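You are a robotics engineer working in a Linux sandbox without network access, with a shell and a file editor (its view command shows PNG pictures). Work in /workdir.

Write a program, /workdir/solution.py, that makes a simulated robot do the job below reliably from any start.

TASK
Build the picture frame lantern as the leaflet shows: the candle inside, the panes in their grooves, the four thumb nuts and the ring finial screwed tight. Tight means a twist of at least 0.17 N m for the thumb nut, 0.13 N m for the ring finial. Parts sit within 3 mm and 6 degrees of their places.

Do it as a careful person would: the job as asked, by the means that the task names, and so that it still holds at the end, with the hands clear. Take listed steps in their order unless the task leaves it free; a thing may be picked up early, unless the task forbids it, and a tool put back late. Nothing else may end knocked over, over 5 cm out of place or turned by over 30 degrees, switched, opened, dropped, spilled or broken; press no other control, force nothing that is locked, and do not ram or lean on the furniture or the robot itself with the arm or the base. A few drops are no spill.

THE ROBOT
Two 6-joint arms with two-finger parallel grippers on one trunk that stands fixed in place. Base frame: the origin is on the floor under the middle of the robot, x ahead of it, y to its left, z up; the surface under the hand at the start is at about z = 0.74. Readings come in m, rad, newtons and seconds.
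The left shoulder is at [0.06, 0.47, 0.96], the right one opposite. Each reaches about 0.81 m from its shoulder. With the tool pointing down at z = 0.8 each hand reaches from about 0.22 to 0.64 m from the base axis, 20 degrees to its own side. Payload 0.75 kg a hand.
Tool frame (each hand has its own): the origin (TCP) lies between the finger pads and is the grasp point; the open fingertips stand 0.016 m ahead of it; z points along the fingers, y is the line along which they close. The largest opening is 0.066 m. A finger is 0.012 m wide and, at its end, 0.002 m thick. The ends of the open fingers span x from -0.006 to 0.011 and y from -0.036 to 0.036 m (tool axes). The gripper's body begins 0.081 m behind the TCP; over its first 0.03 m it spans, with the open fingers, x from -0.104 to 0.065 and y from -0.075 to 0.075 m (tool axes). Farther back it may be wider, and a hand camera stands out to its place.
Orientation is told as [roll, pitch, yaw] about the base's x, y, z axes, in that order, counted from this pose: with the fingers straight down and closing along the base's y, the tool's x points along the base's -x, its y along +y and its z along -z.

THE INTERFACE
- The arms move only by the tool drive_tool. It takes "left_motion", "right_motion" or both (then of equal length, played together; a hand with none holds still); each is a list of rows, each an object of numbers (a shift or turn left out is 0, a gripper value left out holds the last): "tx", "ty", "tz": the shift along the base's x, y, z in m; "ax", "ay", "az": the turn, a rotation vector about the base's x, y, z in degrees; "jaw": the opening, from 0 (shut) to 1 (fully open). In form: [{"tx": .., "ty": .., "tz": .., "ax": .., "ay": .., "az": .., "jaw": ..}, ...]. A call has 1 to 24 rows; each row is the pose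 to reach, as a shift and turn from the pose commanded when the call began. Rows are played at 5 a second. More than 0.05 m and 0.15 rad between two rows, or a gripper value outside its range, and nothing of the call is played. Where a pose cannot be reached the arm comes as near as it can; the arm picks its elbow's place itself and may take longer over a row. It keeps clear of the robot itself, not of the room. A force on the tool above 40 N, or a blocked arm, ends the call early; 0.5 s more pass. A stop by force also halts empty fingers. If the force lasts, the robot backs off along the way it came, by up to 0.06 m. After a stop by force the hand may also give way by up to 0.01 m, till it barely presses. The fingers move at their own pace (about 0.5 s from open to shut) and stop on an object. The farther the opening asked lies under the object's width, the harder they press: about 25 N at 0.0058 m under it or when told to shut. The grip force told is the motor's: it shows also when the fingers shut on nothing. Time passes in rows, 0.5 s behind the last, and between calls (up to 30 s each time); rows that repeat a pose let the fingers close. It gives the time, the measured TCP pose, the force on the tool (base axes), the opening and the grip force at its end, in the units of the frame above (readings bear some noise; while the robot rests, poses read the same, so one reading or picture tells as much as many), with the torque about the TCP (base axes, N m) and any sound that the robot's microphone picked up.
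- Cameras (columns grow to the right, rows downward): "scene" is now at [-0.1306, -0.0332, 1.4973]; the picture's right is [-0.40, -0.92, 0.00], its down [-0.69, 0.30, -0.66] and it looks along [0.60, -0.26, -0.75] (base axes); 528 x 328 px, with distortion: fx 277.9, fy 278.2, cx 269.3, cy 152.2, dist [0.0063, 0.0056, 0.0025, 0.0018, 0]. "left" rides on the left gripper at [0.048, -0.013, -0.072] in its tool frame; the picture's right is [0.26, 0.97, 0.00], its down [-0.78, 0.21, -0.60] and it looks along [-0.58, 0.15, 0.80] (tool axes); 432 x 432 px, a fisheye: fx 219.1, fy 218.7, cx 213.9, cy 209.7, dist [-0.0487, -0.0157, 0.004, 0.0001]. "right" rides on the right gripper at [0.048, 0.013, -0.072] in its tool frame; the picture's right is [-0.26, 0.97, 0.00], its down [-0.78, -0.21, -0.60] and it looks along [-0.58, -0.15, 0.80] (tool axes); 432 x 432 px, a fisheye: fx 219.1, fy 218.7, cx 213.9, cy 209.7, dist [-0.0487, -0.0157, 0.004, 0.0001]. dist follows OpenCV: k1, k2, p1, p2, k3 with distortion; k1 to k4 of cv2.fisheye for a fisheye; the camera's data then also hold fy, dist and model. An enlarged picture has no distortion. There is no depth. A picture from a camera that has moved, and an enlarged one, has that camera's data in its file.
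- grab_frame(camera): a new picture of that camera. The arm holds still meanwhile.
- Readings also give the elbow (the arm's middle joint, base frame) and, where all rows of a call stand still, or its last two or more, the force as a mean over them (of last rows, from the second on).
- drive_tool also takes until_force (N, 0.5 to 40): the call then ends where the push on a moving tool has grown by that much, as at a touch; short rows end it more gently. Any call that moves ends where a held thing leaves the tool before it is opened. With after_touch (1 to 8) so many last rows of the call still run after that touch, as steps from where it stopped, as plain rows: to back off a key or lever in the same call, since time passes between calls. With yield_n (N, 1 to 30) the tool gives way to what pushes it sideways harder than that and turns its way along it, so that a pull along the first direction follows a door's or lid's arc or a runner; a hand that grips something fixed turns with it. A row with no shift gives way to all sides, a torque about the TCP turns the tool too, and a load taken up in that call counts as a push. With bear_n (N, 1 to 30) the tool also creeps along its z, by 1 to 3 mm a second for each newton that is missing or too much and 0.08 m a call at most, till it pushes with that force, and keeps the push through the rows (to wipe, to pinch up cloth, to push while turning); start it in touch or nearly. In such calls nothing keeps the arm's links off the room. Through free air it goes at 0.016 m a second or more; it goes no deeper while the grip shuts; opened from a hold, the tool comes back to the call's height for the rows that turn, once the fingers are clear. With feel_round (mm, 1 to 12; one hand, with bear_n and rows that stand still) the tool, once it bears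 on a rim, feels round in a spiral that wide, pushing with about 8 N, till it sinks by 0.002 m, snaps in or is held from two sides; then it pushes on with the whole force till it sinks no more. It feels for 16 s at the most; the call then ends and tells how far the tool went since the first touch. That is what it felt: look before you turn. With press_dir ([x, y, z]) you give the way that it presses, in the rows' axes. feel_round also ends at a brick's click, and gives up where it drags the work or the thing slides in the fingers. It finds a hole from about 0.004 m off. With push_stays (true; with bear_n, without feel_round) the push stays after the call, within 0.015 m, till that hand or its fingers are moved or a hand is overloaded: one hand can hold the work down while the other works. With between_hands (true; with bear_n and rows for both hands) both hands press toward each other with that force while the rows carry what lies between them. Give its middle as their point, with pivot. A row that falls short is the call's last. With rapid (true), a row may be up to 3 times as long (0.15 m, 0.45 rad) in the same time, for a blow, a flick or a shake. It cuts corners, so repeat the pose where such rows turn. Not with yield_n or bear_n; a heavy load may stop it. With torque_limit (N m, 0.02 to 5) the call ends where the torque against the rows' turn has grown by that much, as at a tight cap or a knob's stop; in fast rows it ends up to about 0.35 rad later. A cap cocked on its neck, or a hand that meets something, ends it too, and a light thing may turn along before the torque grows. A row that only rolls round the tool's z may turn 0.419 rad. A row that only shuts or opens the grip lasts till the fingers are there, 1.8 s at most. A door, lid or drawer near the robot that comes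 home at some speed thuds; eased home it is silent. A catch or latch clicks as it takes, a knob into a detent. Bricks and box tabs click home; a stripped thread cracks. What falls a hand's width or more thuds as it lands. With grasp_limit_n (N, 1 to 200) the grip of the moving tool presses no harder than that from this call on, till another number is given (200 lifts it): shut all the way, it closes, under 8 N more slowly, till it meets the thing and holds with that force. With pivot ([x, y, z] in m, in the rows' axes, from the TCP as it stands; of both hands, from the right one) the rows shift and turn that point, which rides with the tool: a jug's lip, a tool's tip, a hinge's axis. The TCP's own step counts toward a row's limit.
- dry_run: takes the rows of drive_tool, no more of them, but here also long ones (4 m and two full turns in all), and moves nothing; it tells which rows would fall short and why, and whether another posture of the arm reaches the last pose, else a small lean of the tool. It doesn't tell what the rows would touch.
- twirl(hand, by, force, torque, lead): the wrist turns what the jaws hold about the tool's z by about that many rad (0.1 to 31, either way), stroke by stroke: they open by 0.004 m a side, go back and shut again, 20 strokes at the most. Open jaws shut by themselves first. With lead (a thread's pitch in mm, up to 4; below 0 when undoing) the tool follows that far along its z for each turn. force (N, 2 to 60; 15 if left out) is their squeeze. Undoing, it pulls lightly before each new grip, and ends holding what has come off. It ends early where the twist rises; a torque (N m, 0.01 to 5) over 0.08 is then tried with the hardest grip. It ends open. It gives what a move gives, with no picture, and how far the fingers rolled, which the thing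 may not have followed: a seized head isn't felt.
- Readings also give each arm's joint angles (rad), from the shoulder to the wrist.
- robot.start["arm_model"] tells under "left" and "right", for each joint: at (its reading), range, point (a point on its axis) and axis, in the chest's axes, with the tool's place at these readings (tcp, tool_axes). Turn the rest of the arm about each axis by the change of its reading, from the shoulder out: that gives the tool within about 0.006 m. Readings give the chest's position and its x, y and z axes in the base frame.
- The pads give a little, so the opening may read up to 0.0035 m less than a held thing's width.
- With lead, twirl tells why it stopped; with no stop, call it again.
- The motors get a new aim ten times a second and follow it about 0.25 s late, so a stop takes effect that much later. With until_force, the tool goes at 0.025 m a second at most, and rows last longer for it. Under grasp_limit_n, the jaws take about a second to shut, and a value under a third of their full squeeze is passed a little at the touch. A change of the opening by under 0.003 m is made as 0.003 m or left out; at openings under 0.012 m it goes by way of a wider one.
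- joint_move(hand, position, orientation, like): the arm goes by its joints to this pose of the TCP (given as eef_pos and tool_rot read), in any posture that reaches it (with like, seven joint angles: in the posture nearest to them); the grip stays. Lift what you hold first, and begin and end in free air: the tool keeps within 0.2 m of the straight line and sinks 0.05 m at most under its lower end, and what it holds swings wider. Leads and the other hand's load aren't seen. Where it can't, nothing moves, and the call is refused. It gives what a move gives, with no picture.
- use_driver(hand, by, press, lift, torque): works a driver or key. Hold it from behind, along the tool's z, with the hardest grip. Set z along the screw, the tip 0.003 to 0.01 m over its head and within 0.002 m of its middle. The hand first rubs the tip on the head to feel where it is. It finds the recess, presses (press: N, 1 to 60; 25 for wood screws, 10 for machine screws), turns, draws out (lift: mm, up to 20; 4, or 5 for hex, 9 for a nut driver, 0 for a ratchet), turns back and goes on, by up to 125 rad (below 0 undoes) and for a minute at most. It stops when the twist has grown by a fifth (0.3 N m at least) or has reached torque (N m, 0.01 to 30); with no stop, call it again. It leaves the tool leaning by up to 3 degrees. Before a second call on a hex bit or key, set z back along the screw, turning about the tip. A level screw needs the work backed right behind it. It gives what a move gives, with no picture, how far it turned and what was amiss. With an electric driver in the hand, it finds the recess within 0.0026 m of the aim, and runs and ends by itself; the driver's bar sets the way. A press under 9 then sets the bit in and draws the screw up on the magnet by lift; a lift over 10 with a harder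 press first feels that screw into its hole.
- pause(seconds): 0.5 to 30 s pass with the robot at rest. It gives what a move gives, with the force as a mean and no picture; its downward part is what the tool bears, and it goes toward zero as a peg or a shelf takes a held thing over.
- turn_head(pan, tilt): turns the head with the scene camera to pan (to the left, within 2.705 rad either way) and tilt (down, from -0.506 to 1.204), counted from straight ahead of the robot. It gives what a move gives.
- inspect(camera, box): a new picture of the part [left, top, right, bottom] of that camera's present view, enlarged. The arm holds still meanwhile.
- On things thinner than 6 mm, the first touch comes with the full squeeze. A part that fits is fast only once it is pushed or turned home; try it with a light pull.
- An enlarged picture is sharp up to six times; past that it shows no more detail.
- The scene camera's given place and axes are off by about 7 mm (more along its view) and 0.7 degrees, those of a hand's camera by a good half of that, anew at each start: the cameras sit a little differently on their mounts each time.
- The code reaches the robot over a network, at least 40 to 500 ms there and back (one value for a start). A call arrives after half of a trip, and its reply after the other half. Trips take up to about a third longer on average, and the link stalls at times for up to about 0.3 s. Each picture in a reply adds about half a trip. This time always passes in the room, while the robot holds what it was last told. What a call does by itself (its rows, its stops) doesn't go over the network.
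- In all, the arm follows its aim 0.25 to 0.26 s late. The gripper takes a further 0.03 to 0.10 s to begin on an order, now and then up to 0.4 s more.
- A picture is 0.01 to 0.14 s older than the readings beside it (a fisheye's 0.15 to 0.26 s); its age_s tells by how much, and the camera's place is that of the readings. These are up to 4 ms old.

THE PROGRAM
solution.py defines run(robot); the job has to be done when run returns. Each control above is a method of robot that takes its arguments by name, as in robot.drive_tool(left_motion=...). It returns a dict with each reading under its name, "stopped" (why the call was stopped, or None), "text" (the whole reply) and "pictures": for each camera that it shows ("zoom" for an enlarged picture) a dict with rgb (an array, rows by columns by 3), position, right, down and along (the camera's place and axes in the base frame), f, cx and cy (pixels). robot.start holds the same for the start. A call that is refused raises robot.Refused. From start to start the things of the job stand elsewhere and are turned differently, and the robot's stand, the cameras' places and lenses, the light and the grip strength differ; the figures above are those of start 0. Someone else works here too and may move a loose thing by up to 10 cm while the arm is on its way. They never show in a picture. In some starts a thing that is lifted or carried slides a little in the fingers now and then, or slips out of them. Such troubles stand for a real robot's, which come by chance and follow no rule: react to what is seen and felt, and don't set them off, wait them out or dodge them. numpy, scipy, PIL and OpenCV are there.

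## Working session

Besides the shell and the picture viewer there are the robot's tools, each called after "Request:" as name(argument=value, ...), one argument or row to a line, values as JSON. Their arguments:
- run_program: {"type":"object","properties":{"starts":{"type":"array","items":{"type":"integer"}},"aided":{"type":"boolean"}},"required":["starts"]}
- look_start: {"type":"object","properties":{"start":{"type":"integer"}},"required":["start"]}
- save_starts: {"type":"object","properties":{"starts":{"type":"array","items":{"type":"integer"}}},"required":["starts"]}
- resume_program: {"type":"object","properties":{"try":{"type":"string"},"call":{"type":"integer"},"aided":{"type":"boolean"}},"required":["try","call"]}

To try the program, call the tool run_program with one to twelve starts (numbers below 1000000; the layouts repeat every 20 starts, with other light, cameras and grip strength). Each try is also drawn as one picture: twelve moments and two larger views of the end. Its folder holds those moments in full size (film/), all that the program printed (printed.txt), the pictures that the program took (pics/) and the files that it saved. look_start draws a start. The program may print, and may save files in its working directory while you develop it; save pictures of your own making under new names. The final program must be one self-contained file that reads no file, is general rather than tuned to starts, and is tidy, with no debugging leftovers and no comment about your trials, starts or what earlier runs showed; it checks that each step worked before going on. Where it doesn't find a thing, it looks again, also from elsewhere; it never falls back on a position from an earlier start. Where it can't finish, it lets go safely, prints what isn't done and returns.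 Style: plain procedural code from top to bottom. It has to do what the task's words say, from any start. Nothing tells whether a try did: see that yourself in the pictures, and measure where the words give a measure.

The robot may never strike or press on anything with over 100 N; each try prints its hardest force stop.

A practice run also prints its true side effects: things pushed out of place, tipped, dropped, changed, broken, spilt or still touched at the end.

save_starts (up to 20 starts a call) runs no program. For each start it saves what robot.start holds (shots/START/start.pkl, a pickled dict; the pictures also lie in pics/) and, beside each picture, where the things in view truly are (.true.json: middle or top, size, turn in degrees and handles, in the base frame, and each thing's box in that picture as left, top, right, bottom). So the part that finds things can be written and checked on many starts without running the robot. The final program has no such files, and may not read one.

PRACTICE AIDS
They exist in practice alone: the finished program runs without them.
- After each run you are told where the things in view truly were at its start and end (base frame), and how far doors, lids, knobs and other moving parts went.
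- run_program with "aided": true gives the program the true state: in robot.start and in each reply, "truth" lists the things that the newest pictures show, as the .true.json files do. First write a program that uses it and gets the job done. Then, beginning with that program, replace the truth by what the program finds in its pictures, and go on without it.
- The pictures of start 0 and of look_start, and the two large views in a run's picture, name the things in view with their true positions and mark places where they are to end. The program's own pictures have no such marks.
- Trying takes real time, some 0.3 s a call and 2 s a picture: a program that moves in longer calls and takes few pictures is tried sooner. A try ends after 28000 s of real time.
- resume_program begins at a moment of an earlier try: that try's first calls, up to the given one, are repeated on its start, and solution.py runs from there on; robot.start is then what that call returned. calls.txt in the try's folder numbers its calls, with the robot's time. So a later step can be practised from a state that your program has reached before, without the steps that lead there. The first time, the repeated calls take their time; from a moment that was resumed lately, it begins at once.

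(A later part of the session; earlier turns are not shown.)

```bash
cd /workdir; cat src/00_head.py src/10_shapes.py src/30_arm.py
```

```text
"""Builds the picture frame lantern.

The cutting mat's printed grid is the reference for all measuring: it gives the true pose of a
camera from one picture, and with that each arm is calibrated. Parts are found and measured by
fitting their edges to pictures. Lengths are in m and poses are 4 x 4 matrices in the world frame,
which is the robot's base frame levelled on the mat. Part shapes are written in mm.
"""
from itertools import product
from types import SimpleNamespace

import cv2
import numpy as np
from scipy import ndimage
from scipy.spatial import ConvexHull
from scipy.spatial.transform import Rotation

MM = 0.001
DEG = np.pi / 180
X, Y, Z = np.eye(3)
S = SimpleNamespace()  # everything that is learnt during a run


class Trouble(Exception):
    """A step did not work."""


# ---------------------------------------------------------------- poses

def frame(rotation=np.eye(3), position=(0, 0, 0)):
    pose = np.eye(4)
    pose[:3, :3] = rotation
    pose[:3, 3] = position
    return pose


def turn(vector):
    return Rotation.from_rotvec(vector).as_matrix()


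def shift(x=0.0, y=0.0, z=0.0):
    return frame(position=(x, y, z))


def spin(angle, axis=Z):
    return frame(turn(angle * axis))


def inverse(pose):
    return np.linalg.inv(pose)


def apply(pose, points):
    return np.asarray(points) @ pose[:3, :3].T + pose[:3, 3]


def nudge(pose, step):
    """Shifts a pose by step[:3] and turns it about its own origin by step[3:]."""
    return frame(turn(step[3:]) @ pose[:3, :3], pose[:3, 3] + step[:3])


def gap(goal, pose):
    """The step that nudges pose to goal."""
    rotation = Rotation.from_matrix(goal[:3, :3] @ pose[:3, :3].T)
    return np.r_[goal[:3, 3] - pose[:3, 3], rotation.as_rotvec()]


def norm(vectors):
    return np.linalg.norm(vectors, axis=-1)


def unit(vectors):
    return vectors / np.maximum(norm(vectors), 1e-12)[..., None]


def wrap(value, period):
    return (value + period / 2) % period - period / 2


def heading(pose):
    return np.arctan2(pose[1, 0], pose[0, 0])


def tilt(pose):
    return np.arccos(np.clip(pose[2, 2], -1, 1))


def upright(pose):
    return shift(*pose[:3, 3]) @ spin(heading(pose))


def spread(lateral, height, lean, yaw):
    """Standard deviations of a pose, given in mm and degrees."""
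    return np.array([lateral * MM, lateral * MM, height * MM, lean * DEG, lean * DEG, yaw * DEG])


# ---------------------------------------------------------------- shapes
# A shape is a list of edge samples and of convex solids. A sample is a row of point, tangent and
# radius: with a radius it stands for the outline of a round body about that tangent.

def stroke(a, b, radius=0.0, spacing=3.0):
    a, b = np.array(a, float), np.array(b, float)
    count = int(np.clip(norm(b - a) / spacing, 1, 14))
    along = (np.arange(count)[:, None] + 0.5) / count
    rows = np.c_[a + (b - a) * along, np.tile(unit(b - a), (count, 1)), np.full(count, radius)]
    return [rows, rows * [1, 1, 1, 1, 1, 1, -1]] if radius else [rows]


def outline(corners):
    return [rows for a, b in zip(corners, np.roll(corners, -1, 0)) for rows in stroke(a, b)]


def oblong(width, depth, z, at=(0, 0)):
    signs = [(-1, -1), (1, -1), (1, 1), (-1, 1)]
    return np.array([[at[0] + sx * width / 2, at[1] + sy * depth / 2, z] for sx, sy in signs])


def circle(diameter, z, at=(0, 0)):
    angle = np.linspace(0, 2 * np.pi, int(np.clip(diameter * 1.6, 12, 48)), endpoint=False)
    cos, sin, zero = np.cos(angle), np.sin(angle), 0 * angle
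    return [np.c_[at[0] + diameter / 2 * cos, at[1] + diameter / 2 * sin, zero + z, -sin, cos, zero, zero]]


def block(low, high):
    """Edges and solid between two outlines."""
    sides = [rows for a, b in zip(low, high) for rows in stroke(a, b)]
    return outline(low) + outline(high) + sides + [ConvexHull(np.r_[low, high])]


def barrel(diameter, low, high, at=(0, 0)):
    rims = circle(diameter, low, at) + circle(diameter, high, at)
    return stroke((*at, low), (*at, high), diameter / 2, 2.0) + [ConvexHull(np.concatenate(rims)[:, :3])]


def drum(diameter, low, high, at=(0, 0)):
    return barrel(diameter, low, high, at) + circle(diameter, low, at) + circle(diameter, high, at)


def slab(width, depth, low, high, at=(0, 0)):
    return [ConvexHull(np.r_[oblong(width, depth, low, at), oblong(width, depth, high, at)])]


def ball(centre, radius, tangents):
    rows = [[*centre, *tangent, side * radius] for tangent in tangents for side in (1, -1)]
    return [np.array(rows), ConvexHull(centre + radius * unit(np.r_[np.eye(3), -np.eye(3), CUBE]))]


def skin(hull):
    """Points all along the edges of a solid."""
    ends = hull.points[np.unique(np.sort(hull.simplices[:, [0, 1, 1, 2, 2, 0]].reshape(-1, 2)), axis=0)]
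    points = np.concatenate([np.linspace(a, b, int(norm(b - a) / 2.5) + 2) for a, b in ends])
    return np.r_[hull.points, points[np.unique((points / 3).round(), axis=0, return_index=True)[1]]]


def shape(pieces):
    edges = np.concatenate([piece for piece in pieces if isinstance(piece, np.ndarray)] + [np.zeros((0, 7))])
    hulls = [piece for piece in pieces if isinstance(piece, ConvexHull)]
    corners = np.concatenate([hull.points for hull in hulls]) * MM
    inner = [(hull.points[::len(hull.points) // 7 | 1] + hull.points.mean(0)) / 2 * MM for hull in hulls]
    low, high = corners.min(0), corners.max(0)
    return SimpleNamespace(
        edges=edges * [MM, MM, MM, 1, 1, 1, MM], skin=np.concatenate([skin(hull) for hull in hulls]) * MM,
        corners=corners, inner=np.concatenate(inner), hulls=[hull.points * MM for hull in hulls],
        solids=[np.unique(hull.equations.round(6), axis=0) * [1, 1, 1, MM] for hull in hulls],
        middle=(low + high) / 2, half=(high - low) / 2, radius=norm(corners - (low + high) / 2).max())


def joined(parts):
    """One shape of several parts, in the frame of the first."""
    pieces = []
    for part in parts:
        pose, form = inverse(parts[0].pose) @ part.pose, part.kind.form
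        edges = form.edges
        pieces += [np.c_[apply(pose, edges[:, :3]) / MM, edges[:, 3:6] @ pose[:3, :3].T, edges[:, 6:] / MM]]
        pieces += [ConvexHull(apply(pose, hull) / MM) for hull in form.hulls]
    return shape(pieces)


# ---------------------------------------------------------------- the kit

CUBE = np.r_[oblong(2, 2, -1), oblong(2, 2, 1)]
RODS = oblong(100, 100, 0)[:, :2]


def base_shape():
    pieces = block(oblong(136, 136, 0), oblong(136, 136, 18)) + circle(37.5, 18)
    for at in RODS:
        pieces += outline(oblong(21.2, 21.2, 18, at)) + barrel(5.8, 19, 131, at) + barrel(6, 134, 144, at)
    return shape(pieces)


def ring_shape():
    tangents = unit(np.array([X, Y, Z, X + Y, X - Y]))
    return shape([piece for angle in np.arange(0.5, 16) * np.pi / 8
                  for piece in ball(apply(spin(angle), [24.4, 0, 4.85]), 4.85, tangents)])


def post_shape():
    quarter = np.array([[2.2, -9.85, 0], [9.85, -9.85, 0], [9.85, -2.2, 0], [6, -2.2, 0], [6, 2.2, 0]])
    foot = np.concatenate([apply(spin(k * np.pi / 2), quarter) for k in range(4)])
    pieces = outline(foot + 116 * Z) + circle(7, 116) + slab(19.7, 19.7, 0, 116)
    for k, corner in enumerate(foot):
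        pieces += stroke(corner, corner + 116 * Z) if k % 5 < 3 else []
        pieces += stroke(corner, foot[k + 1]) if k % 5 < 2 else []
    return shape(pieces)


def pane_shape(whole=True):
    """The frame and its wires; if not whole, without what a holder hides."""
    pieces = slab(86.6, 2.8, 99.6, 108) + slab(86.6, 2.8, 0, 8.4) * whole
    for side in (1, -1):
        pieces += slab(8.4, 2.8, 0, 108, (39.1 * side, 0))
        pieces += stroke((-33 * side, 0, 11), (33 * side, 0, 97), 0.9, 12) if whole else outline(oblong(8.4, 2.8, 0, (39.1 * side, 0)))
        for x, low, high in ((43.3, 0, 108), (34.9, 8.4 if whole else 22, 99.6)):
            rim = np.insert([[-x, low], [-x, high], [x, high], [x, low]], 1, 1.4 * side, 1)
            pieces += outline(rim) if whole else [rows for a, b in zip(rim, rim[1:]) for rows in stroke(a, b)]
    return shape(pieces)


def crown_shape():
    pieces = [piece for width in (128, 68) for z in (0, 8) for piece in outline(oblong(width, width, z))]
    for side in (49, -49):
        pieces += slab(30, 128, 0, 8, (side, 0)) + slab(128, 30, 0, 8, (0, side))
    return shape(pieces + [piece for at in RODS for piece in circle(7.4, 8, at)])


def roof_shape():
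    levels = [oblong(80, 80, 7), oblong(80, 80, 11), oblong(28, 28, 35), oblong(28, 28, 49)]
    pieces = [piece for low, high in zip(levels, levels[1:]) for piece in block(low, high)]
    return shape(pieces + barrel(6, 50, 69) + slab(66, 66, 0, 7))


def finial_shape():
    pieces = barrel(18, 0, 12) + circle(18, 0.7) + circle(18, 12)
    for angle in np.arange(24) * np.pi / 12:
        pieces += ball(29.2 * Z + apply(spin(angle, Y), 14.4 * X), 2.4, [apply(spin(angle, Y), Z)])
    return shape(pieces)


def bars_shape(*bars):
    return shape([piece for width, depth, height, at in bars
                  for piece in block(oblong(width, depth, 0, at), oblong(width, depth, height, at))])


def hold(x, y, z, width, yaw=0, lean=0, scope=180):
    """A place to hold a part, across the y of its pose. The hand may lean by scope from lean, about that y."""
    return SimpleNamespace(pose=shift(x * MM, y * MM, z * MM) @ spin(yaw * DEG) @ spin(lean * DEG, Y),
                           width=width * MM, scope=scope * DEG)


def kind(name, form, period, colour="pale", count=1, holds=(), rack=None, raised=0, reversible=False, rights=0):
    """period: the turn after which it looks the same, 0 if it is round. It comes on a rack, raised by so much.
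    reversible: it is the same upside down. rights: the tilt from which it safely rights itself on the mat."""
    return SimpleNamespace(
        name=name, form=form, bulk=form, racked=form, period=period * DEG, colour=colour, count=count, holds=holds,
        rack=rack, raised=raised * MM, reversible=reversible, rights=rights * DEG)


HOLDER = kind("pane holder", bars_shape((68, 7, 20, (0, 5.4)), (68, 7, 20, (0, -5.4))), 180)
CROSS = kind("cross", bars_shape((70, 10, 10, (0, 0)), (10, 70, 10, (0, 0))), 90)
BARS = kind("pair of bars", bars_shape((10, 139, 12, (20, 0)), (10, 139, 12, (-20, 0))), 180)
PEG = kind("peg", shape(drum(5, 0, 17)), 0)

PANE_HOLDS = [hold(0, 0, 100, 3, scope=50), *[hold(x, 0, 100, 3, scope=50) for x in (-28, 28)],
              *[hold(35.3, 0, z, 3, lean=90, scope=70) for z in (93, 73, 54, 35, 15)]]

BASE = kind("base", base_shape(), 90)
CROWN = kind("crown plate", crown_shape(), 90, holds=[hold(0, 49, 6.5, 30, yaw) for yaw in (0, 180)],
             rack=BARS, raised=12, reversible=True, rights=10)
ROOF = kind("roof", roof_shape(), 90, "dark", holds=[hold(0, 0, 42, 28)], rights=25)
POST = kind("post", post_shape(), 90, "dark", 4, [hold(0, 0, z, 20) for z in (62, 95)], PEG, reversible=True)
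PANE = kind("pane", pane_shape(), 180, "brass", 4, PANE_HOLDS, HOLDER, reversible=True)
RING = kind("beaded ring", ring_shape(), 22.5, holds=[hold(0, 0, 6.5, 57)],
            rack=CROSS, raised=10, reversible=True, rights=20)
CANDLE = kind("candle", shape(drum(28, 0, 59) + stroke(59.5 * Z, 65 * Z, 0.5, 0.7)), 0, holds=[hold(0, 0, 40, 28)], rights=5)
HOOD = kind("hood", shape(drum(46, 0, 8) + circle(9.4, 12) + circle(7, 0)), 0, holds=[hold(0, 0, 6.5, 46)], rights=25)
CUP = kind("candle cup", shape(drum(36, 0, 26) + circle(31.5, 26)), 0, "brass", holds=[hold(0, 0, 14, 36)], rights=20)
FINIAL = kind("ring finial", finial_shape(), 180, "brass", rights=10,
              holds=[hold(0, 0, 7.5, 18), hold(0, 0, 29.2, 33, 90)])
NUT = kind("thumb nut", shape(barrel(22, 0, 13) + circle(22, 0.7) + circle(22, 13) + circle(6.5, 0)), 0, "brass", 4,
           [hold(0, 0, 7.5, 22)], rights=20)
KINDS = [BASE, CROWN, ROOF, POST, PANE, RING, CANDLE, HOOD, CUP, FINIAL, NUT]
PANE.racked, PANE.bulk = pane_shape(False), bars_shape((86.6, 2.8, 108, (0, 0)))

FINGER = shape([ConvexHull(np.r_[oblong(9, 2, 16, (0, 1)), oblong(16, 24, -55, (0, 12)), oblong(62, 18, -55, (0, 15))])]
               + slab(44, 20, -81, -55, (0, 16)))
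PALM = shape(slab(54, 150, -115, -81) + slab(40, 60, -110, -66, (46, 0)) + slab(169, 64, -150, -85, (-19.5, 0))
             + slab(80, 80, -260, -115))

# ---------------------------------------------------------------- arms

JOINTS = [0, 1, 3, 4, 5, 6]
OPEN = 0.066
FINGERS_DOWN = frame(np.diag([-1.0, 1.0, -1.0]))
SLACK = np.array([5.5, 11.5, 7.0, 2.5, 1.5, 5.0]) * 1e-3  # how far friction lets each joint trail its aim
SOFTNESS = np.array([0, 38, 30, 95, 30, 0]) * 1e-3  # how far the hand's weight bends each joint, for each m of lever
ENCODER_NOISE = 0.5e-3
CALIBRATION_DOUBT = np.r_[[0.04] * 6, [4 * MM] * 3, [0.008] * 3, [0.02] * 3, [0.01] * 3]


def make_arm(name, start):
    model, chest = start["arm_model"][name], np.array(start["chest position"])
    left, _, right = np.linalg.svd(np.array(model["tool_axes"]).T)
    arm = SimpleNamespace(
        name=name, at=np.array(model["at"])[JOINTS], limits=np.array(model["range"])[JOINTS],
        pivots=np.array(model["point"])[JOINTS] + chest, axes=unit(np.array(model["axis"])[JOINTS]),
        end=frame(left @ right, np.array(model["tcp"]) + chest),
        calibration=np.zeros(18), sightings=[], correction=np.zeros(6), sag=np.zeros(6),
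        drags=[0.05], held=None, grip=None, width=0, lens=make_view(start["pictures"][name]))
    read_arm(arm, start)
    arm.aim = arm.joints.copy()
    arm.mount = inverse(forward(arm, arm.joints)[0]) @ arm.lens.told
    return arm


def read_arm(arm, reply):
    told = frame(Rotation.from_euler("xyz", reply[arm.name + "_tool_rot"]).as_matrix(), reply[arm.name + "_eef_pos"])
    arm.joints = np.array(reply[arm.name + "_joint angles"])[JOINTS]
    pose, slope = forward(arm, arm.joints)
    scale = np.array([5, 5, 5, 1, 1, 1.0])
    slope, miss = slope * scale[:, None], gap(told @ FINGERS_DOWN, pose) * scale
    arm.joints += np.linalg.solve(slope.T @ slope + np.eye(6), slope.T @ miss)
    arm.opening, arm.squeeze = reply[arm.name + "_grip_width"], reply[arm.name + "_finger_force"]
    arm.force, arm.torque = np.array(reply[arm.name + "_ft_force"]), np.array(reply[arm.name + "_moment"])


def forward(arm, joints):
    """The tool's pose at these joint angles, and its slope with respect to them."""
    rotations = turn(arm.axes * (joints - arm.at)[:, None])
    pose, pivots, axes = np.eye(4), [], []
    for rotation, pivot, axis in zip(rotations, arm.pivots, arm.axes):
        pivots.append(apply(pose, pivot))
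        axes.append(pose[:3, :3] @ axis)
        pose = pose @ frame(rotation, pivot - rotation @ pivot)
    pose = pose @ arm.end
    return pose, np.c_[np.cross(axes, pose[:3, 3] - pivots), axes].T


def stand(arm):
    return nudge(np.eye(4), arm.calibration[12:])


def zeros(arm):
    return arm.calibration[:6] + arm.correction


def tool_pose(arm, joints=None):
    """Where the tool truly is."""
    return stand(arm) @ forward(arm, (arm.joints if joints is None else joints) + zeros(arm))[0]


def camera_mount(arm):
    return nudge(arm.mount, arm.calibration[6:12])


def solve_joints(arm, goal, joints):
    """The joint readings at which the tool is truly at goal, or None."""
    goal, joints = inverse(stand(arm)) @ goal, joints + zeros(arm)
    for _ in range(40):
        pose, slope = forward(arm, joints)
        miss = gap(goal, pose)
        if norm(miss) < 1e-6:
            joints = joints - zeros(arm)
            inside = (joints > arm.limits[:, 0] + 0.05) & (joints < arm.limits[:, 1] - 0.05)
            return joints if inside.all() and joints[2] > 0.3 else None
        step = np.linalg.solve(slope.T @ slope + 1e-6 * np.eye(6), slope.T @ miss)
        joints = joints + step * min(1, 0.4 / abs(step).max())
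    return None


def camera_slopes(arm, joints):
    """The camera's pose and its slopes with respect to the joints and to the calibration."""
    tool, by_joints = forward(arm, joints + arm.calibration[:6])
    camera = stand(arm) @ tool @ camera_mount(arm)
    by_joints[:3] += np.cross(by_joints[3:].T, apply(tool, camera_mount(arm)[:3, 3]) - tool[:3, 3]).T
    by_stand = np.eye(6)
    by_stand[:3, 3:] = np.cross(np.eye(3), camera[:3, 3]).T
    return camera, by_joints, np.c_[by_joints, np.kron(np.eye(2), tool[:3, :3]), by_stand]


def calibrate(arm):
    """Fits the joints' zeros, the camera's mount and the arm's stand to all camera poses seen so far."""
    for _ in range(3):
        total = np.diag(CALIBRATION_DOUBT ** -2)
        pull = -total @ arm.calibration
        for joints, seen in arm.sightings:
            camera, by_joints, slope = camera_slopes(arm, joints)
            weight = np.linalg.inv(np.linalg.inv(seen.certainty) + by_joints @ by_joints.T * ENCODER_NOISE ** 2)
            miss = gap(seen.pose, camera)
            weight /= 1 + miss @ weight @ miss / 30
            total += slope.T @ weight @ slope
            pull += slope.T @ weight @ miss
        arm.calibration += np.linalg.solve(total, pull)


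def command(name, **arguments):
    reply = getattr(S.robot, name)(**arguments)
    for arm in S.arms:
        if arm.name + "_eef_pos" in reply:
            read_arm(arm, reply)
            if arm.held is not None:
                arm.held.pose = tool_pose(arm) @ inverse(arm.grip)
    return reply


def play(arm, aims, jaw, **options):
    """Plays joint aims as the rows of one call; tells whether all of them were played."""
    start = forward(arm, arm.aim)[0]
    rows = []
    for aim in aims:
        step = gap(forward(arm, aim)[0], start)
        rows.append(dict(zip(("tx", "ty", "tz", "ax", "ay", "az"), map(float, np.r_[step[:3], step[3:] / DEG]))))
        if jaw is not None:
            rows[-1]["jaw"] = float(np.clip(jaw / OPEN, 0, 1))
    reply = command("drive_tool", **{arm.name + "_motion": rows}, **options)
    done = not reply["stopped"] and "out of reach" not in reply["text"]
    arm.aim = aims[-1].copy() if done else arm.joints.copy()
    if arm.held is not None and "left the tool" in (reply["stopped"] or ""):
        lose_hold(arm)
    return done


def lose_hold(arm):
    part, arm.held = arm.held, None
    part.lost = True
    raise Trouble(f"the {part.kind.name} is not in the hand")


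def drive(arm, aims, jaw=None, **options):
    """Plays joint aims, with rows between those that lie far apart; tells whether all of them were played."""
    rows = [arm.aim]
    for aim in aims:
        step, change = gap(forward(arm, aim)[0], forward(arm, rows[-1])[0]), abs(aim - rows[-1])
        angle = change[5] / 0.41 if change[:5].max() < 1e-9 else max(norm(step[3:]), change.max() / 3) / 0.14
        rows += list(np.linspace(rows[-1], aim, int(max(norm(step[:3]) / 0.045, angle)) + 2)[1:])
    return all(play(arm, rows[first:first + 24], jaw, **options) for first in range(1, len(rows), 24))


def take_over(arm):
    """Rows count from the commanded pose. A move to a stated pose, the present one, makes that known."""
    pose, arm.aim = forward(arm, arm.joints)[0], arm.joints.copy()
    orientation = Rotation.from_matrix((pose @ FINGERS_DOWN)[:3, :3]).as_euler("xyz")
    command("joint_move", hand=arm.name, position=pose[:3, 3].tolist(), orientation=orientation.tolist(),
            like=np.insert(arm.joints, 2, 0).tolist())


def reach(arm, goal):
    """The joint readings for a tool pose in the arm's usual posture, or None."""
    wrist = apply(goal, -0.2 * Z) - arm.pivots[1]
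    if norm(wrist) > 0.62:
        return None
    bearing = np.arctan2(wrist[1], wrist[0])
    seed = np.array([bearing, 0.4, 1.3, 0, 1.4, 0])
    miss = gap(goal, tool_pose(arm, seed))
    seed[5] = np.clip(miss[3:] @ forward(arm, seed)[1][3:, 5], -2.9, 2.9)
    return solve_joints(arm, goal, seed)


def straight(arm, goal):
    """The joint path on which the tool goes straight to goal."""
    path = [arm.joints]
    start = tool_pose(arm, path[0])
    step = gap(goal, start)
    count = int(max(norm(step[:3]) / 0.01, norm(step[3:]) / 0.1)) + 1
    for number in range(1, count + 1):
        path.append(solve_joints(arm, nudge(start, step * number / count), path[-1]))
        if path[-1] is None:
            raise Trouble("a pose is out of reach")
    return path[1:]


def aim_for(arm, joints, ways=0):
    """The aim that brings the joints to these angles against gravity, and against friction if they come these ways."""
    pose, slope = forward(arm, joints)
    levers = slope[2] + np.cross(slope[3:].T, -0.1 * pose[:3, 2])[:, 2]
    return joints + arm.sag + SOFTNESS * levers + SLACK * ways


def follow(arm, path, jaw=None, pace=1.0, **options):
    """Moves along a joint path, easing out. Each joint is led by what its friction holds it back."""
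    corners = np.array([arm.joints, *path])
    fine = np.concatenate([np.linspace(a, b, int(abs(b - a).max() / 0.05) + 1, endpoint=False)
                           for a, b in zip(corners, corners[1:])] + [corners[-1:]])
    poses = [forward(arm, joints)[0] for joints in fine]
    steps = np.array([gap(b, a) for a, b in zip(poses, poses[1:])])
    time = np.r_[0, np.cumsum(np.maximum(norm(steps[:, :3]) / 0.03 / pace, norm(steps[:, 3:]) / 0.1) + 1e-9)]
    ticks = time[-1] * (1 - np.linspace(1, 0, int(1.4 * time[-1]) + 3) ** 1.4)
    rows = np.array([np.interp(ticks, time, column) for column in fine.T]).T
    aims, lead, ways = [], arm.aim - corners[0], np.zeros(6)
    for before, joints in zip(rows, rows[1:]):
        ways = np.where(abs(joints - before) > 2e-4, np.sign(joints - before), ways)
        aims.append(np.where(ways == 0, joints + lead, aim_for(arm, joints, ways)))
    return drive(arm, aims + aims[-1:] * 2, jaw, **options)


def learn_sag(arm, ways):
    """Learns where the joints rest about their aim, after a free move in these directions."""
    surprise = abs(ways) * (arm.aim - aim_for(arm, arm.joints, ways))
    arm.sag += surprise - np.clip(0.4 * surprise, -4e-3, 4e-3)
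    _sag(arm, ways)


def move(arm, path, jaw=None, pace=1.0):
    """Follows a path through free air."""
    before = ([arm.joints] + list(path))[-2]
    if not follow(arm, path, jaw, pace):
        raise Trouble(f"the {arm.name} arm was stopped on its way")
    learn_sag(arm, np.sign(path[-1] - before) * (abs(path[-1] - before) > 0.004))
```

```bash
cd /workdir; cat src/20_vision.py
```

```text
# ---------------------------------------------------------------- pictures

GRID = 0.02


def make_view(picture):
    left, _, right = np.linalg.svd(np.stack([picture["right"], picture["down"], picture["along"]], 1))
    pose = frame(left @ right, picture["position"])
    return SimpleNamespace(
        rgb=np.asarray(picture["rgb"], np.float32), pose=pose, told=pose, slopes=None, seen=None,
        focal=np.array([picture["f"], picture.get("fy", picture["f"])]),
        centre=np.array([picture["cx"], picture["cy"]]),
        fisheye=picture["dist"] if picture.get("model") == "fisheye" else None)


def project(view, points):
    local = (np.asarray(points) - view.pose[:3, 3]) @ view.pose[:3, :3]
    if view.fisheye is None:
        scale = 1 / np.maximum(local[..., 2], 1e-4)
    else:
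        off_axis = norm(local[..., :2]) + 1e-12
        angle = np.arctan2(off_axis, local[..., 2])
        scale = angle * np.polyval([*view.fisheye[::-1], 1], angle ** 2) / off_axis
    return view.centre + view.focal * local[..., :2] * scale[..., None]


def rays(view, pixels):
    """Directions of the pixels of an undistorted picture, in the camera's axes."""
    flat = (pixels - view.centre) / view.focal
    return unit(np.concatenate([flat, np.ones_like(flat[..., :1])], -1))


def in_picture(view, pixels, border=4):
    return ((pixels > border) & (pixels < np.array(view.rgb.shape[1::-1]) - 1 - border)).all(-1)


def pick_pixels(image, pixels):
    flat = pixels.reshape(-1, 2).astype(np.float32)
    padded = np.r_[flat, np.zeros((256 - len(flat) % 256, 2), np.float32)].reshape(-1, 256, 2)
    values = cv2.remap(image, padded, None, cv2.INTER_LINEAR, borderMode=cv2.BORDER_REPLICATE)
    return values.reshape(-1, *image.shape[2:])[:len(flat)].reshape(pixels.shape[:-1] + image.shape[2:])


def is_blue(rgb):
    return (rgb[..., 2] > 1.12 * rgb[..., 0] + 5) & (rgb[..., 2] > 60)


def grid_points(view, blur=1.3):
    """Points on the mat's lines: their rays, and the normals of the planes that hold the lines."""
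    light = np.log(view.rgb @ np.float32([0.6, 0.4, 0]) + 10)
    gx, gy, xx, xy, yy = (ndimage.gaussian_filter(light, blur, order=order)
                          for order in ((0, 1), (1, 0), (0, 2), (1, 1), (2, 0)))
    mean, half = (xx + yy) / 2, np.hypot((xx - yy) / 2, xy)
    angle = 0.5 * np.arctan2(2 * xy, xx - yy) + np.pi / 2
    across = np.stack([np.cos(angle), np.sin(angle)], -1)
    crest = across * ((gx * across[..., 0] + gy * across[..., 1]) / np.maximum(half - mean, 1e-9))[..., None]
    smooth = cv2.GaussianBlur(view.rgb, (0, 0), 1.0)
    level = np.exp(ndimage.gaussian_filter(light, 3))
    grain = np.percentile(np.r_[(half * level)[is_blue(smooth)], 0], 25) / level
    ridge = (half - mean > np.maximum(0.012 / blur ** 2, 9 * grain)) & (abs(mean + half) < 0.35 * (half - mean))
    ridge &= (abs(crest) < 0.5).all(-1)
    pixels, across = np.argwhere(ridge)[:, ::-1] + crest[ridge], across[ridge]
    one, other = (pick_pixels(smooth, pixels + across * side * 3.5 * blur) for side in (1, -1))
    keep = is_blue(one) & is_blue(other) & in_picture(view, pixels)
    keep &= abs(np.log((one[:, 0] + 10) / (other[:, 0] + 10))) < 0.15
    pixels, across = pixels[keep], across[keep]
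    sight = rays(view, pixels)
    return sight, unit(np.cross(sight, rays(view, pixels + across[:, ::-1] * [1, -1])))


def lock_on_grid(sight, planes, pose):
    """A first camera pose in the grid's frame, from the lines' directions and their spacing."""
    rotation, position = pose[:3, :3], pose[:3, 3].copy()
    for scale in (0.2, 0.15, 0.1, 0.06, 0.04, 0.03, 0.03):
        normals = planes @ rotation.T
        line = np.eye(3)[abs(normals[:, :2]).argmin(1)]
        miss, slope = (normals * line).sum(1), np.cross(normals, line)
        weighted = slope.T / (1 + (miss / scale) ** 2) ** 2
        rotation = turn(-np.linalg.solve(weighted @ slope + 1e-3 * np.eye(3), weighted @ miss)) @ rotation
    down = sight @ rotation.T
    heights = position[2] + np.arange(-0.03, 0.03, 0.0005)
    runs = [(down[:, axis] / -down[:, 2])[line[:, axis] == 0] for axis in (0, 1)]
    waves = np.stack([np.exp(2j * np.pi / GRID * np.outer(heights, run[::2])).sum(1) for run in runs], 1)
    best = abs(waves).sum(1).argmax()
    position[:2] += wrap(-np.angle(waves[best]) * GRID / (2 * np.pi) - position[:2], GRID)
    position[2] = heights[best]
    return frame(rotation, position)


def fit_grid(sight, planes, focal, guess, rough):
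    """The camera pose that the mat's grid gives, the one nearest to guess, or None."""
    start = inverse(S.grid) @ guess
    steep = (sight @ start[:3, :3].T)[:, 2] < -0.25
    sight, planes = sight[steep], planes[steep]
    if len(sight) < 300:
        return None
    pose = lock_on_grid(sight, planes, start) if rough else start
    lie = abs(planes @ pose[:3, :3].T)[:, :2]
    straight = lie.min(1) < 0.12
    sight, axis = sight[straight], lie.argmax(1)[straight]
    rows = np.arange(len(axis))
    if min(axis.sum(), len(axis) - axis.sum()) < 100:
        return None
    for scale in (12, 8, 6, 4, 3, 2, 1.5, 1, 1, 1):
        down = sight @ pose[:3, :3].T
        reach = down * (pose[2, 3] / -down[:, 2])[:, None]
        place = (pose[:3, 3] + reach)[rows, axis]
        line = np.round(place / GRID).astype(int)
        miss = place - line * GRID - S.misprint[axis, line % 200]
        slope = np.eye(3)[axis]
        slope[:, 2] = -down[rows, axis] / down[:, 2]
        noise = np.hypot(0.5 * norm(reach) * norm(slope) / focal, 0.15 * MM)
        slope = np.c_[slope, np.cross(reach, slope)]
        weighted = slope.T / (1 + (miss / noise / scale) ** 2) ** 2 / noise ** 2
        certainty = weighted @ slope + np.eye(6)
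        pose = nudge(pose, -np.linalg.solve(certainty, weighted @ miss))
        pose[:2, 3] = start[:2, 3] + wrap(pose[:2, 3] - start[:2, 3], GRID)
    good = abs(miss) < 2 * noise
    if good.mean() < 0.7:
        return None
    axes = np.kron(np.eye(2), S.grid[:3, :3])
    return SimpleNamespace(pose=S.grid @ pose, certainty=axes @ certainty @ axes.T / 10,
                           axis=axis[good], line=line[good] % 200, miss=miss[good])


def edge_slopes(view):
    """The picture without the mat's lines, and its colour gradients."""
    if view.slopes is None:
        width = 2 * int(1.0 * MM * view.focal[0] / (view.pose[2, 3] - S.grid[2, 3]) + 2) + 1
        opened = cv2.morphologyEx(view.rgb, cv2.MORPH_OPEN, np.ones((width, width), np.uint8))
        printed = is_blue(opened) & (view.rgb[..., 2] > 0.97 * view.rgb[..., 0])
        view.plain = cv2.GaussianBlur(np.where(printed[..., None], opened, view.rgb), (0, 0), 0.8)
        view.slopes = [cv2.Scharr(view.plain, -1, *order, scale=1 / 32) for order in ((1, 0), (0, 1))]
    return view.slopes


def blocked(points, eye, form, pose, margin):
    """Which of the points a shape, grown by margin, hides from the eye."""
    hidden = np.zeros(len(points), bool)
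    eye, points = apply(inverse(pose), eye), apply(inverse(pose), points)
    near = np.flatnonzero(norm(np.cross(unit(points - eye), form.middle - eye)) < form.radius + 2 * abs(margin))
    for planes in form.solids if len(near) else []:
        at_eye = planes[:, :3] @ eye + planes[:, 3] - margin
        at_point = points[near] @ planes[:, :3].T + planes[:, 3] - margin
        crossing = at_eye / np.where(abs(at_eye - at_point) < 1e-12, 1e-12, at_eye - at_point)
        enter = np.where(at_eye > 0, np.where(at_point < 0, crossing, 2), 0).max(1)
        leave = np.where((at_eye <= 0) & (at_point > 0), crossing, 1).min(1)
        hidden[near] |= enter < leave
    return hidden


def visible_edges(view, form, pose, others):
    """The edge samples in sight: their indices, points and the directions across them."""
    eye = view.pose[:3, 3]
    points, tangents = apply(pose, form.edges[:, :3]), form.edges[:, 3:6] @ pose[:3, :3].T
    sideways = np.cross(tangents, unit(points - eye))
    across, radius = unit(sideways), form.edges[:, 6:]
    sine = radius / norm(np.cross(points - eye, tangents))[:, None].clip(1e-6)
    sine = sine.clip(-1, 1)
    points = points + radius * (across * np.sqrt(1 - sine ** 2) + np.cross(tangents, across) * sine)
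    seen = (norm(sideways) > 0.2) & in_picture(view, project(view, points))
    seen &= ~blocked(points, eye, form, pose, -0.15 * MM)
    for other, place, margin in others:
        seen[seen] = ~blocked(points[seen], eye, other, place, margin)
    return np.flatnonzero(seen), points[seen], across[seen]


def edge_peaks(view, points, across, reach, count=6):
    """The picture's strongest edges across each sample: their offsets, strengths and a pixel's size."""
    pixels = project(view, points)
    normal = (project(view, points + 1e-4 * across) - pixels) / 1e-4
    tangent = unit(project(view, points + 1e-4 * np.cross(across, unit(points - view.pose[:3, 3]))) - pixels)
    square = tangent[:, ::-1] * [1, -1]
    pixel = 1 / abs((normal * square).sum(1))
    step = max(0.5 * np.median(pixel), reach / 150)
    offsets = np.arange(-int(reach / step) - 4, int(reach / step) + 5) * step
    spots = pixels[:, None] + normal[:, None] * offsets[:, None]
    gx, gy = (pick_pixels(slope, spots) for slope in edge_slopes(view))
    crosswise, lengthwise = (norm(gx * way[:, None, :1] + gy * way[:, None, 1:]) for way in (square, tangent))
    before, middle, after = crosswise[:, :-2], crosswise[:, 1:-1], crosswise[:, 2:]
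    contrast = (crosswise - lengthwise).clip(0) / (pick_pixels(view.plain, spots).mean(-1) + 40)
    strength = np.where((middle > before) & (middle >= after), contrast[:, 1:-1], 0)
    strength *= in_picture(view, spots[:, 1:-1], 2)
    exact = offsets[1:-1] + step * (after - before) / (2 * (2 * middle - before - after)).clip(1e-6)
    best = np.argsort(-strength, 1)[:, :count]
    strength = np.take_along_axis(strength, best, 1)
    found = np.where(strength > 0, np.take_along_axis(exact, best, 1), 1.0)
    return found, strength ** 2 / (strength ** 2 + 0.04 ** 2), pixel


def match_edges(slope, found, strength, pixel, certainty, centre, starts, widths):
    """Improves many trial steps at once; gives the best step and how well each sample matches."""
    steps = starts
    for width in widths:
        scale = np.hypot(width, 0.7 * pixel)
        miss = found - (steps @ slope.T)[..., None]
        match = strength * np.exp(-0.5 * (miss / scale[:, None]) ** 2)
        miss = np.take_along_axis(miss, match.argmax(-1)[..., None], -1)[..., 0]
        match = match.max(-1)
        score = match.sum(1) - ((steps - centre) @ certainty * (steps - centre)).sum(1)
        keep = np.argsort(-score)[:max(1, min(len(steps) // 2, 60))]
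        steps, miss, match = steps[keep], miss[keep], match[keep]
        weighted = slope.T * (match / scale ** 2 / 4)[:, None]
        total = weighted @ slope + certainty
        pull = weighted @ miss[..., None] + ((centre - steps) @ certainty)[..., None]
        steps = steps + np.linalg.solve(total, pull)[..., 0]
    return steps[0], match[0]


def fit_shape(views, form, guess, doubt, about=None):
    """Fits a shape's edges to pictures. views: pairs of a view and what may hide the shape in it.

    doubt: the standard deviations of guess, in the frame about or else at the shape's middle.
    The result holds the pose and the share of the edges that were matched, also for each view.
    """
    about = shift(*apply(guess, form.middle)) if about is None else about
    axes, offset = np.kron(np.eye(2), about[:3, :3]), inverse(about) @ guess
    pose, certainty = about, axes @ np.diag(1 / doubt ** 2) @ axes.T
    chance = np.random.default_rng(0)
    lever = norm(apply(offset, form.corners)).max()
    wide = max(doubt[:3].max(), doubt[3:].max() * lever / 2, 0.5 * MM)
    for search, reach in ((True, 3 * wide), (wide > 2 * MM, 2.5 * MM), (False, 1.2 * MM)):
        parts, owner = [], []
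        for number, (view, others) in enumerate(views):
            _, points, across = visible_edges(view, form, pose @ offset, others)
            if len(points):
                slope = np.c_[across, np.cross(points - pose[:3, 3], across)]
                parts.append((slope, *edge_peaks(view, points, across, reach)))
                owner += [number] * len(points)
        if len(owner) < 12:
            return SimpleNamespace(pose=guess, share=0.0, shares=np.zeros(len(views)), count=0)
        starts, widths = np.zeros((1, 6)), np.array([4, 3, 2, 1.5, 1, 1]) * 0.1 * MM
        if search:
            size = 1.0 if reach > 2.5 * MM else 0.8 * MM / wide
            starts = np.r_[starts, chance.normal(size=(500 if wide > MM else 100, 6)) * doubt * size @ axes.T]
            widths = np.geomspace(max(0.4 * wide * size, 0.4 * MM), 0.2 * MM, 9)
        step, match = match_edges(*map(np.concatenate, zip(*parts)), certainty, gap(about, pose), starts, widths)
        pose = nudge(pose, step)
    shares = np.bincount(owner, match, len(views)) / np.bincount(owner, minlength=len(views)).clip(8)
    return SimpleNamespace(pose=pose @ offset, share=match.mean(), shares=shares, count=len(match))
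```

```bash
cd /workdir; cat src/40_looks.py
```

```text
# ---------------------------------------------------------------- the scene camera

TABLE = 0.74


def box_around(view, points, least=0):
    """The part of a picture that holds the points, at least so many pixels wide."""
    pixels, size = project(view, points), np.array(view.rgb.shape[1::-1])
    half = np.maximum((np.ptp(pixels, axis=0) / size).max() * size, least * size / size[0]) / 2
    half = np.minimum(half, size / 2 - 2)
    middle = np.clip((pixels.min(0) + pixels.max(0)) / 2, half + 1, size - half - 1)
    return [int(value) for value in np.r_[middle - half, middle + half]]


def enlarge(camera, box):
    return make_view(command("inspect", camera=camera, box=box)["pictures"]["zoom"])


def mat_corners(view, height, spacing):
    """The corners of the largest blue patch on the table, or None."""
    x, y = np.meshgrid(np.arange(0.1, 0.9, spacing), np.arange(-0.9, 0.9, spacing))
    points = np.stack([x, y, np.full(x.shape, height)], -1)
    pixels = project(view, points)
    blue = is_blue(pick_pixels(cv2.GaussianBlur(view.rgb, (0, 0), 1.0), pixels)) & in_picture(view, pixels)
    patches = ndimage.label(ndimage.binary_opening(ndimage.binary_closing(blue, iterations=2), iterations=2))[0]
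    sizes = np.bincount(patches.ravel())[1:]
    if sizes.max(initial=0) * spacing ** 2 < 0.03:
        return None
    corners = cv2.boxPoints(cv2.minAreaRect(points[patches == sizes.argmax() + 1][:, :2].astype(np.float32)))
    return np.c_[corners, np.full(4, height)]


def panorama():
    """One sharp scene picture of the mat and what stands on it, put together from enlarged ones."""
    size, zoom = np.array(S.scene.rgb.shape[1::-1]), 1100 / S.scene.focal[0]
    rim = S.mat + 0.02 * unit(S.mat - S.mat.mean(0))
    spots = np.linspace(np.linspace(rim[0], rim[1], 30), np.linspace(rim[3], rim[2], 30), 30).reshape(-1, 3)
    pixels = np.clip(project(S.scene, np.r_[spots, spots + 0.15 * Z]), 4, size - 5)
    low, high, middle = pixels.min(0), pixels.max(0), pixels.mean(0)
    view = SimpleNamespace(**{**vars(S.scene), "focal": S.scene.focal * zoom, "centre": (S.scene.centre - low) * zoom})
    view.rgb = np.zeros((*((high - low) * zoom).astype(int)[::-1], 3), np.float32)
    half = size / zoom / 2
    cells = ((pixels - low) / (high - low + 1e-6) * np.ceil((high - low) / half / 2)).astype(int) @ [1, 100]
    groups = [pixels[cells == cell] for cell in np.unique(cells)]
    for group in sorted(groups, key=lambda group: norm(group.mean(0) - middle)):
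        at = np.clip(middle, group.max(0) - half, group.min(0) + half)
        tile = enlarge("scene", [int(value) for value in np.r_[at - half - 3, at + half + 4]])
        scale = view.focal / tile.focal
        warp = np.c_[np.diag(scale), view.centre - scale * tile.centre]
        rgb, cover = (cv2.warpAffine(image, warp, view.rgb.shape[1::-1], flags=cv2.INTER_CUBIC)
                      for image in (tile.rgb, np.pad(np.ones(np.array(tile.rgb.shape[:2]) - 4), 2)))
        both, fresh = (cover > 0.5) & (view.rgb[..., 2] > 0), (cover > 0.5) & (view.rgb[..., 2] == 0)
        gain = np.median(view.rgb[both] / rgb[both].clip(1), 0) if both.any() else 1
        view.rgb[fresh] = (gain * rgb[fresh]).clip(1)
    return view


def find_mat():
    """Turns the head to the mat and sets up the world frame on its grid; gives a picture of it."""
    for pan in (0.0, -0.6, 0.6):
        command("turn_head", pan=pan, tilt=0.95)
        S.scene = make_view(command("grab_frame", camera="scene")["pictures"]["scene"])
        S.mat = mat_corners(S.scene, TABLE, 4 * MM)
        if S.mat is None:
            continue
        way = S.mat.mean(0) + 0.05 * Z - S.scene.pose[:3, 3]
        command("turn_head", pan=float(np.arctan2(way[1], way[0])), tilt=float(np.arctan2(-way[2], norm(way[:2]))))
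        S.scene = make_view(command("grab_frame", camera="scene")["pictures"]["scene"])
        view = panorama()
        if level_on_grid(view):
            return view
    raise Trouble("the mat is not in sight")


def level_on_grid(view):
    sight, planes = grid_points(view, 1.0)
    lines = np.cross(planes @ view.pose[:3, :3].T, Z)
    S.grid = shift(z=TABLE) @ spin(np.angle(np.exp(4j * np.arctan2(lines[:, 1], lines[:, 0])).sum()) / 4)
    seen = fit_grid(sight, planes, view.focal[0], view.told, True)
    if seen is None:
        return False
    centre = S.mat.mean(0)
    told = view.told @ inverse(seen.pose)
    level = shift(*apply(told, centre)) @ spin(heading(told)) @ shift(*-centre)
    S.grid, S.scene.pose = level @ S.grid, level @ seen.pose
    view.pose = S.scene.pose
    S.mat = mat_corners(view, S.grid[2, 3], 2 * MM)
    return S.mat is not None


# ---------------------------------------------------------------- finding parts

def silhouette(view, form, pose):
    mask = np.zeros(view.rgb.shape[:2], np.uint8)
    for hull in form.hulls:
        cv2.fillConvexPoly(mask, cv2.convexHull(project(view, apply(pose, hull)).round().astype(np.int32)), 1)
    return mask > 0


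def colour_masks(view):
    """Where dark, brass and pale parts may be."""
    rgb = view.plain
    blue = is_blue(rgb)
    mat = np.median(rgb[blue], 0)
    dark = rgb.max(-1) < 0.5 * mat[2]
    brass = rgb[..., 2] / mat[2] < 0.6 * rgb[..., 1] / mat[1]
    return {"dark": dark & ~brass, "brass": brass, "pale": ~blue & ~ndimage.binary_erosion(dark, iterations=3)}


def edge_maps(view):
    """For eight directions, how surely an edge runs across it close to each pixel."""
    gx, gy = edge_slopes(view)
    angles = np.arange(8) * np.pi / 8
    sizes = [norm(gx * np.float32(np.cos(angle)) + gy * np.float32(np.sin(angle))) for angle in angles]
    contrast = (np.array(sizes) - np.roll(sizes, 4, 0)).clip(0) / (view.plain.mean(-1) + 40)
    return ndimage.gaussian_filter(contrast ** 2 / (contrast ** 2 + 0.04 ** 2), (0, 0.7, 0.7))


def nearest_pixels(view, points):
    pixels = project(view, points).round().astype(int)
    return pixels[..., 1].clip(0, view.rgb.shape[0] - 1), pixels[..., 0].clip(0, view.rgb.shape[1] - 1)


def edge_spots(view, points, tangents):
    """Where edge samples lie in the edge maps."""
    along = project(view, points + MM * tangents) - project(view, points)
    direction = np.round(np.arctan2(along[..., 0], -along[..., 1]) * 8 / np.pi).astype(int) % 8
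    return direction, *nearest_pixels(view, points)


def edge_score(view, maps, form, pose, shifts):
    """How well a shape's edges meet the picture's, for each of some small shifts."""
    seen, points, _ = visible_edges(view, form, pose, [])
    if len(points) < 12:
        return np.zeros(len(shifts))
    seen, points = seen[::len(points) // 100 + 1], points[::len(points) // 100 + 1]
    direction = edge_spots(view, points, form.edges[seen, 3:6] @ pose[:3, :3].T)[0]
    return maps[(direction, *nearest_pixels(view, points + shifts[:, None]))].mean(1)


def candidates(view, maps, coloured, part_kind, rest, spots):
    """Likely poses of a part that lies as in rest, as pairs of score and pose."""
    form, found = part_kind.racked, []
    period = part_kind.period if tilt(rest) < 0.1 else 2 * np.pi
    inner = np.random.default_rng(0).permutation(form.inner)[:32]
    allowed, fill = ndimage.binary_dilation(coloured, iterations=2), ndimage.gaussian_filter(coloured * 1.0, 0.8)
    for yaw in np.arange(0, period + 1e-6, 3.5 * MM / form.radius):
        pose, places, misses = spin(yaw) @ rest, spots, np.zeros(len(spots), int)
        for number, point in enumerate(apply(pose, inner[:14])):
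            misses = misses + ~allowed[nearest_pixels(view, places + point)]
            places, misses = places[misses <= number // 5], misses[misses <= number // 5]
        cells = np.floor(places[:, 0] / 0.1) * 100 + np.floor(places[:, 1] / 0.1)
        for cell in np.unique(cells):
            group = places[cells == cell]
            scores = edge_score(view, maps, form, shift(*group.mean(0)) @ pose, group - group.mean(0))
            scores *= fill[nearest_pixels(view, group[:, None] + apply(pose, inner))].mean(1)
            scores *= silhouette(view, form, shift(*group.mean(0)) @ pose).sum() ** 0.5
            for apart in (4 * MM, 15 * MM, 0):
                best = group[scores.argmax()]
                found.append((scores.max(), shift(*best) @ pose))
                scores = scores * (norm(group - best) > apart)
    return found


def search(view, part_kind, rests, parts):
    """Looks for parts of a kind all over the mat, apart from some known parts; gives the best fit or None."""
    if not hasattr(view, "maps"):
        view.maps, view.masks = edge_maps(view), colour_masks(view)
    taken = np.zeros(view.rgb.shape[:2], bool)
    for part in parts:
        taken |= silhouette(view, part.kind.form, part.pose)
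    coloured = view.masks[part_kind.colour] | taken
    maps = view.maps * ~ndimage.binary_dilation(taken, iterations=1)
    low, high = S.mat.min(0), S.mat.max(0)
    x, y = np.meshgrid(np.arange(low[0], high[0], 2 * MM), np.arange(low[1], high[1], 2 * MM))
    spots = np.c_[x.ravel(), y.ravel(), np.full(x.size, S.grid[2, 3])]
    found = [pair for rest in rests for pair in candidates(view, maps, coloured, part_kind, rest, spots)]
    guesses = []
    for _, pose in sorted(found, key=lambda pair: -pair[0]):
        if len(guesses) < 7 and all(norm(gap(pose, other)[:3]) > 4 * MM for other in guesses):
            guesses.append(pose)
    others = [(part.kind.form, part.pose, 1.5 * MM) for part in parts]
    fits = [fit_shape([(view, others)], part_kind.racked, pose, spread(2.5, 0.3, 0.6, 3)) for pose in guesses]
    for fit in fits:
        own = silhouette(view, part_kind.racked, fit.pose)
        fit.share *= np.sqrt((coloured & own & ~taken).sum() / max((own & ~taken).sum(), 0.7 * own.sum(), 1))
        fit.area = own.sum()
    return max((fit for fit in fits if fit.share > 0.3), key=lambda fit: fit.share * fit.area ** 0.5, default=None)


def new_part(part_kind, pose, **state):
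    S.parts.append(SimpleNamespace(**{"kind": part_kind, "pose": pose, "built": part_kind is BASE, "lost": False,
                                      "heights": [pose[2, 3]], **state}))


def known(*apart):
    """The parts whose places are known, apart from some."""
    return [part for part in S.parts if not part.lost and all(part is not other for other in apart)]


def find_rack(view, part):
    """Looks for the rack that a part comes on."""
    rack, others = part.kind.rack, [(other.kind.form, other.pose, 0.5 * MM) for other in known()]
    floor = shift(z=S.grid[2, 3] - part.pose[2, 3]) @ upright(part.pose)
    if rack is PEG:
        return new_part(PEG, floor)
    yaws = np.arange(0, rack.period - 1e-6, 15 * DEG if rack is CROSS else part.kind.period)
    fit = max((fit_shape([(view, others)], rack.form, floor @ spin(yaw), spread(3, 0.2, 0.2, 4)) for yaw in yaws),
              key=lambda fit: fit.share)
    note("rack", rack.name, fit.share, gap(fit.pose, floor) * 1000)
    if fit.share > 0.3:
        new_part(rack, upright(fit.pose))


def survey(view):
    """Finds the parts of the kit and their racks. A part that is not found counts as lost."""
    S.parts = []
    for part_kind in KINDS:
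        heights = np.unique([0, part_kind.raised])
        for _ in range(part_kind.count):
            fit = search(view, part_kind, [shift(z=part_kind.raised)], known())
            if fit is None:
                new_part(part_kind, shift(*S.mat.mean(0)), lost=True)
            else:
                note("found", part_kind.name, fit.share, fit.pose[:3, 3] * 1000, heading(fit.pose) / DEG)
                new_part(part_kind, fit.pose, heights=S.grid[2, 3] + heights)
    for part in known():
        if part.kind.rack is not None:
            find_rack(view, part)


# ---------------------------------------------------------------- the hand cameras

GRID_BOX = [110, 25, 320, 235]


def hand_shapes(tool, opening, margin):
    fingers = [tool @ spin(angle) @ shift(y=opening / 2) for angle in (0, np.pi)]
    return [(FINGER, pose, margin) for pose in fingers] + [(PALM, tool, margin)]


def in_the_way(parts, own=None):
    """What may hide some parts from the scene camera, or from the camera of the arm own."""
    others = [(other.kind.form, other.pose, 0.5 * MM) for other in known(*parts)]
    for arm in S.arms:
        shapes = hand_shapes(tool_pose(arm), arm.opening, 1.0 * MM if arm is own else 3 * MM)
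        others += shapes[:2] if arm is own else shapes
    return others


def hand_view(arm, box):
    view = enlarge(arm.name, box)
    view.pose = tool_pose(arm) @ camera_mount(arm)
    return view


def close_up(arm, points):
    """An enlarged picture of the points, from the arm's camera or, with no arm, from the scene camera."""
    if arm is None:
        view = enlarge("scene", box_around(S.scene, points, 88))
        view.pose = S.scene.pose
        return view
    arm.lens.pose = tool_pose(arm) @ camera_mount(arm)
    ahead = unit(points - arm.lens.pose[:3, 3]) @ arm.lens.pose[:3, 2] > 0.62
    return hand_view(arm, box_around(arm.lens, points[ahead], 72) if ahead.any() else GRID_BOX)


def read_grid(view, rough=False):
    points = grid_points(view)
    return fit_grid(*points, view.focal[0], view.pose, rough) or fit_grid(*points, view.focal[0], view.pose, True)


def look(arm):
    """Corrects the joint readings by a picture of the grid; gives the picture."""
    view = hand_view(arm, GRID_BOX)
    seen = read_grid(view)
    if seen is not None:
        camera, slope, _ = camera_slopes(arm, arm.joints)
        weighted = slope.T @ seen.certainty
        total = weighted @ slope + np.eye(6) / (3 * ENCODER_NOISE) ** 2
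        correction = np.linalg.solve(total, weighted @ gap(seen.pose, camera))
        note("look", correction * 1000, len(seen.miss), seen.miss.std() * 1000)
        if abs(correction).max() < 0.02:
            arm.correction = correction
            view.pose = tool_pose(arm) @ camera_mount(arm)
            view.seen = seen
    return view


def learn_from(arm, seen):
    arm.sightings.append((arm.joints.copy(), seen))
    calibrate(arm)
    arm.correction = np.zeros(6)
    for axis in (0, 1):
        lines, misses = seen.line[seen.axis == axis], seen.miss[seen.axis == axis]
        S.misprint[axis] += 0.4 * np.bincount(lines, misses, 200) / (np.bincount(lines, minlength=200) + 60)


def grid_cell(view):
    """The grid repeats: this gives the shift of the camera, by whole cells, at which the parts fit its picture."""
    cells = np.array([[x, y, 0] for x in range(-2, 3) for y in range(-2, 3)]) @ S.grid[:3, :3].T * GRID
    near = np.array([[x, y, 0] for x in (-1, 0, 1) for y in (-1, 0, 1)]) * 0.7 * MM
    maps, votes = edge_maps(view), np.zeros(len(cells))
    for part in known():
        scores = edge_score(view, maps, part.kind.form, part.pose, (near - cells[:, None]).reshape(-1, 3))
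        votes += scores.reshape(len(cells), -1).max(1) ** 2
    second, first = np.sort(votes)[-2:]
    note("cell", cells[votes.argmax()], first, second)
    return cells[votes.argmax()] if first > 1.3 * second else None


def park(arm):
    """Takes the hand to its own side, out of the scene camera's view of the mat."""
    move(arm, [reach(arm, shift(0.32, arm.pivots[0][1], 1.05) @ FINGERS_DOWN)])


def calibrate_arm(arm):
    """Looks at the mat from many poses."""
    middle, side = S.mat.mean(0), np.sign(arm.pivots[0][1])
    across = np.clip(side * np.array([0.08, 0.2, 0.32]), S.mat[:, 1].min() + 0.1, S.mat[:, 1].max() - 0.1)
    stops = [(1, 0, 0, 0), (0, 60, -20, -20), (2, 130, 25, -10), (1, 90, 0, 25), (0, 20, -10, -30), (2, -40, -25, 15),
             (1, -120, 25, -15), (0, -80, -25, -5), (2, -10, 5, -30), (1, 30, 20, 10), (0, -30, -15, -15)]
    for place, yaw, roll, pitch in stops:
        lean = frame(turn(np.array([-side * roll, pitch, 0]) * DEG) @ turn(yaw * DEG * Z))
        joints = reach(arm, shift(middle[0], across[place], middle[2]) @ lean @ shift(z=0.25) @ FINGERS_DOWN)
        if joints is None:
            continue
        move(arm, [joints])
        view = hand_view(arm, GRID_BOX)
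        seen = read_grid(view, True)
        if seen is None:
            continue
        view.pose = seen.pose
        cell = grid_cell(view)
        if cell is not None:
            seen.pose = shift(*cell) @ seen.pose
            note("cal", gap(seen.pose, camera_slopes(arm, arm.joints)[0]) * 1000, len(seen.miss))
            learn_from(arm, seen)
    note("calibration", arm.name, arm.calibration * 1000)
    if len(arm.sightings) < 5:
        raise Trouble(f"the {arm.name} camera does not make out the mat")
```

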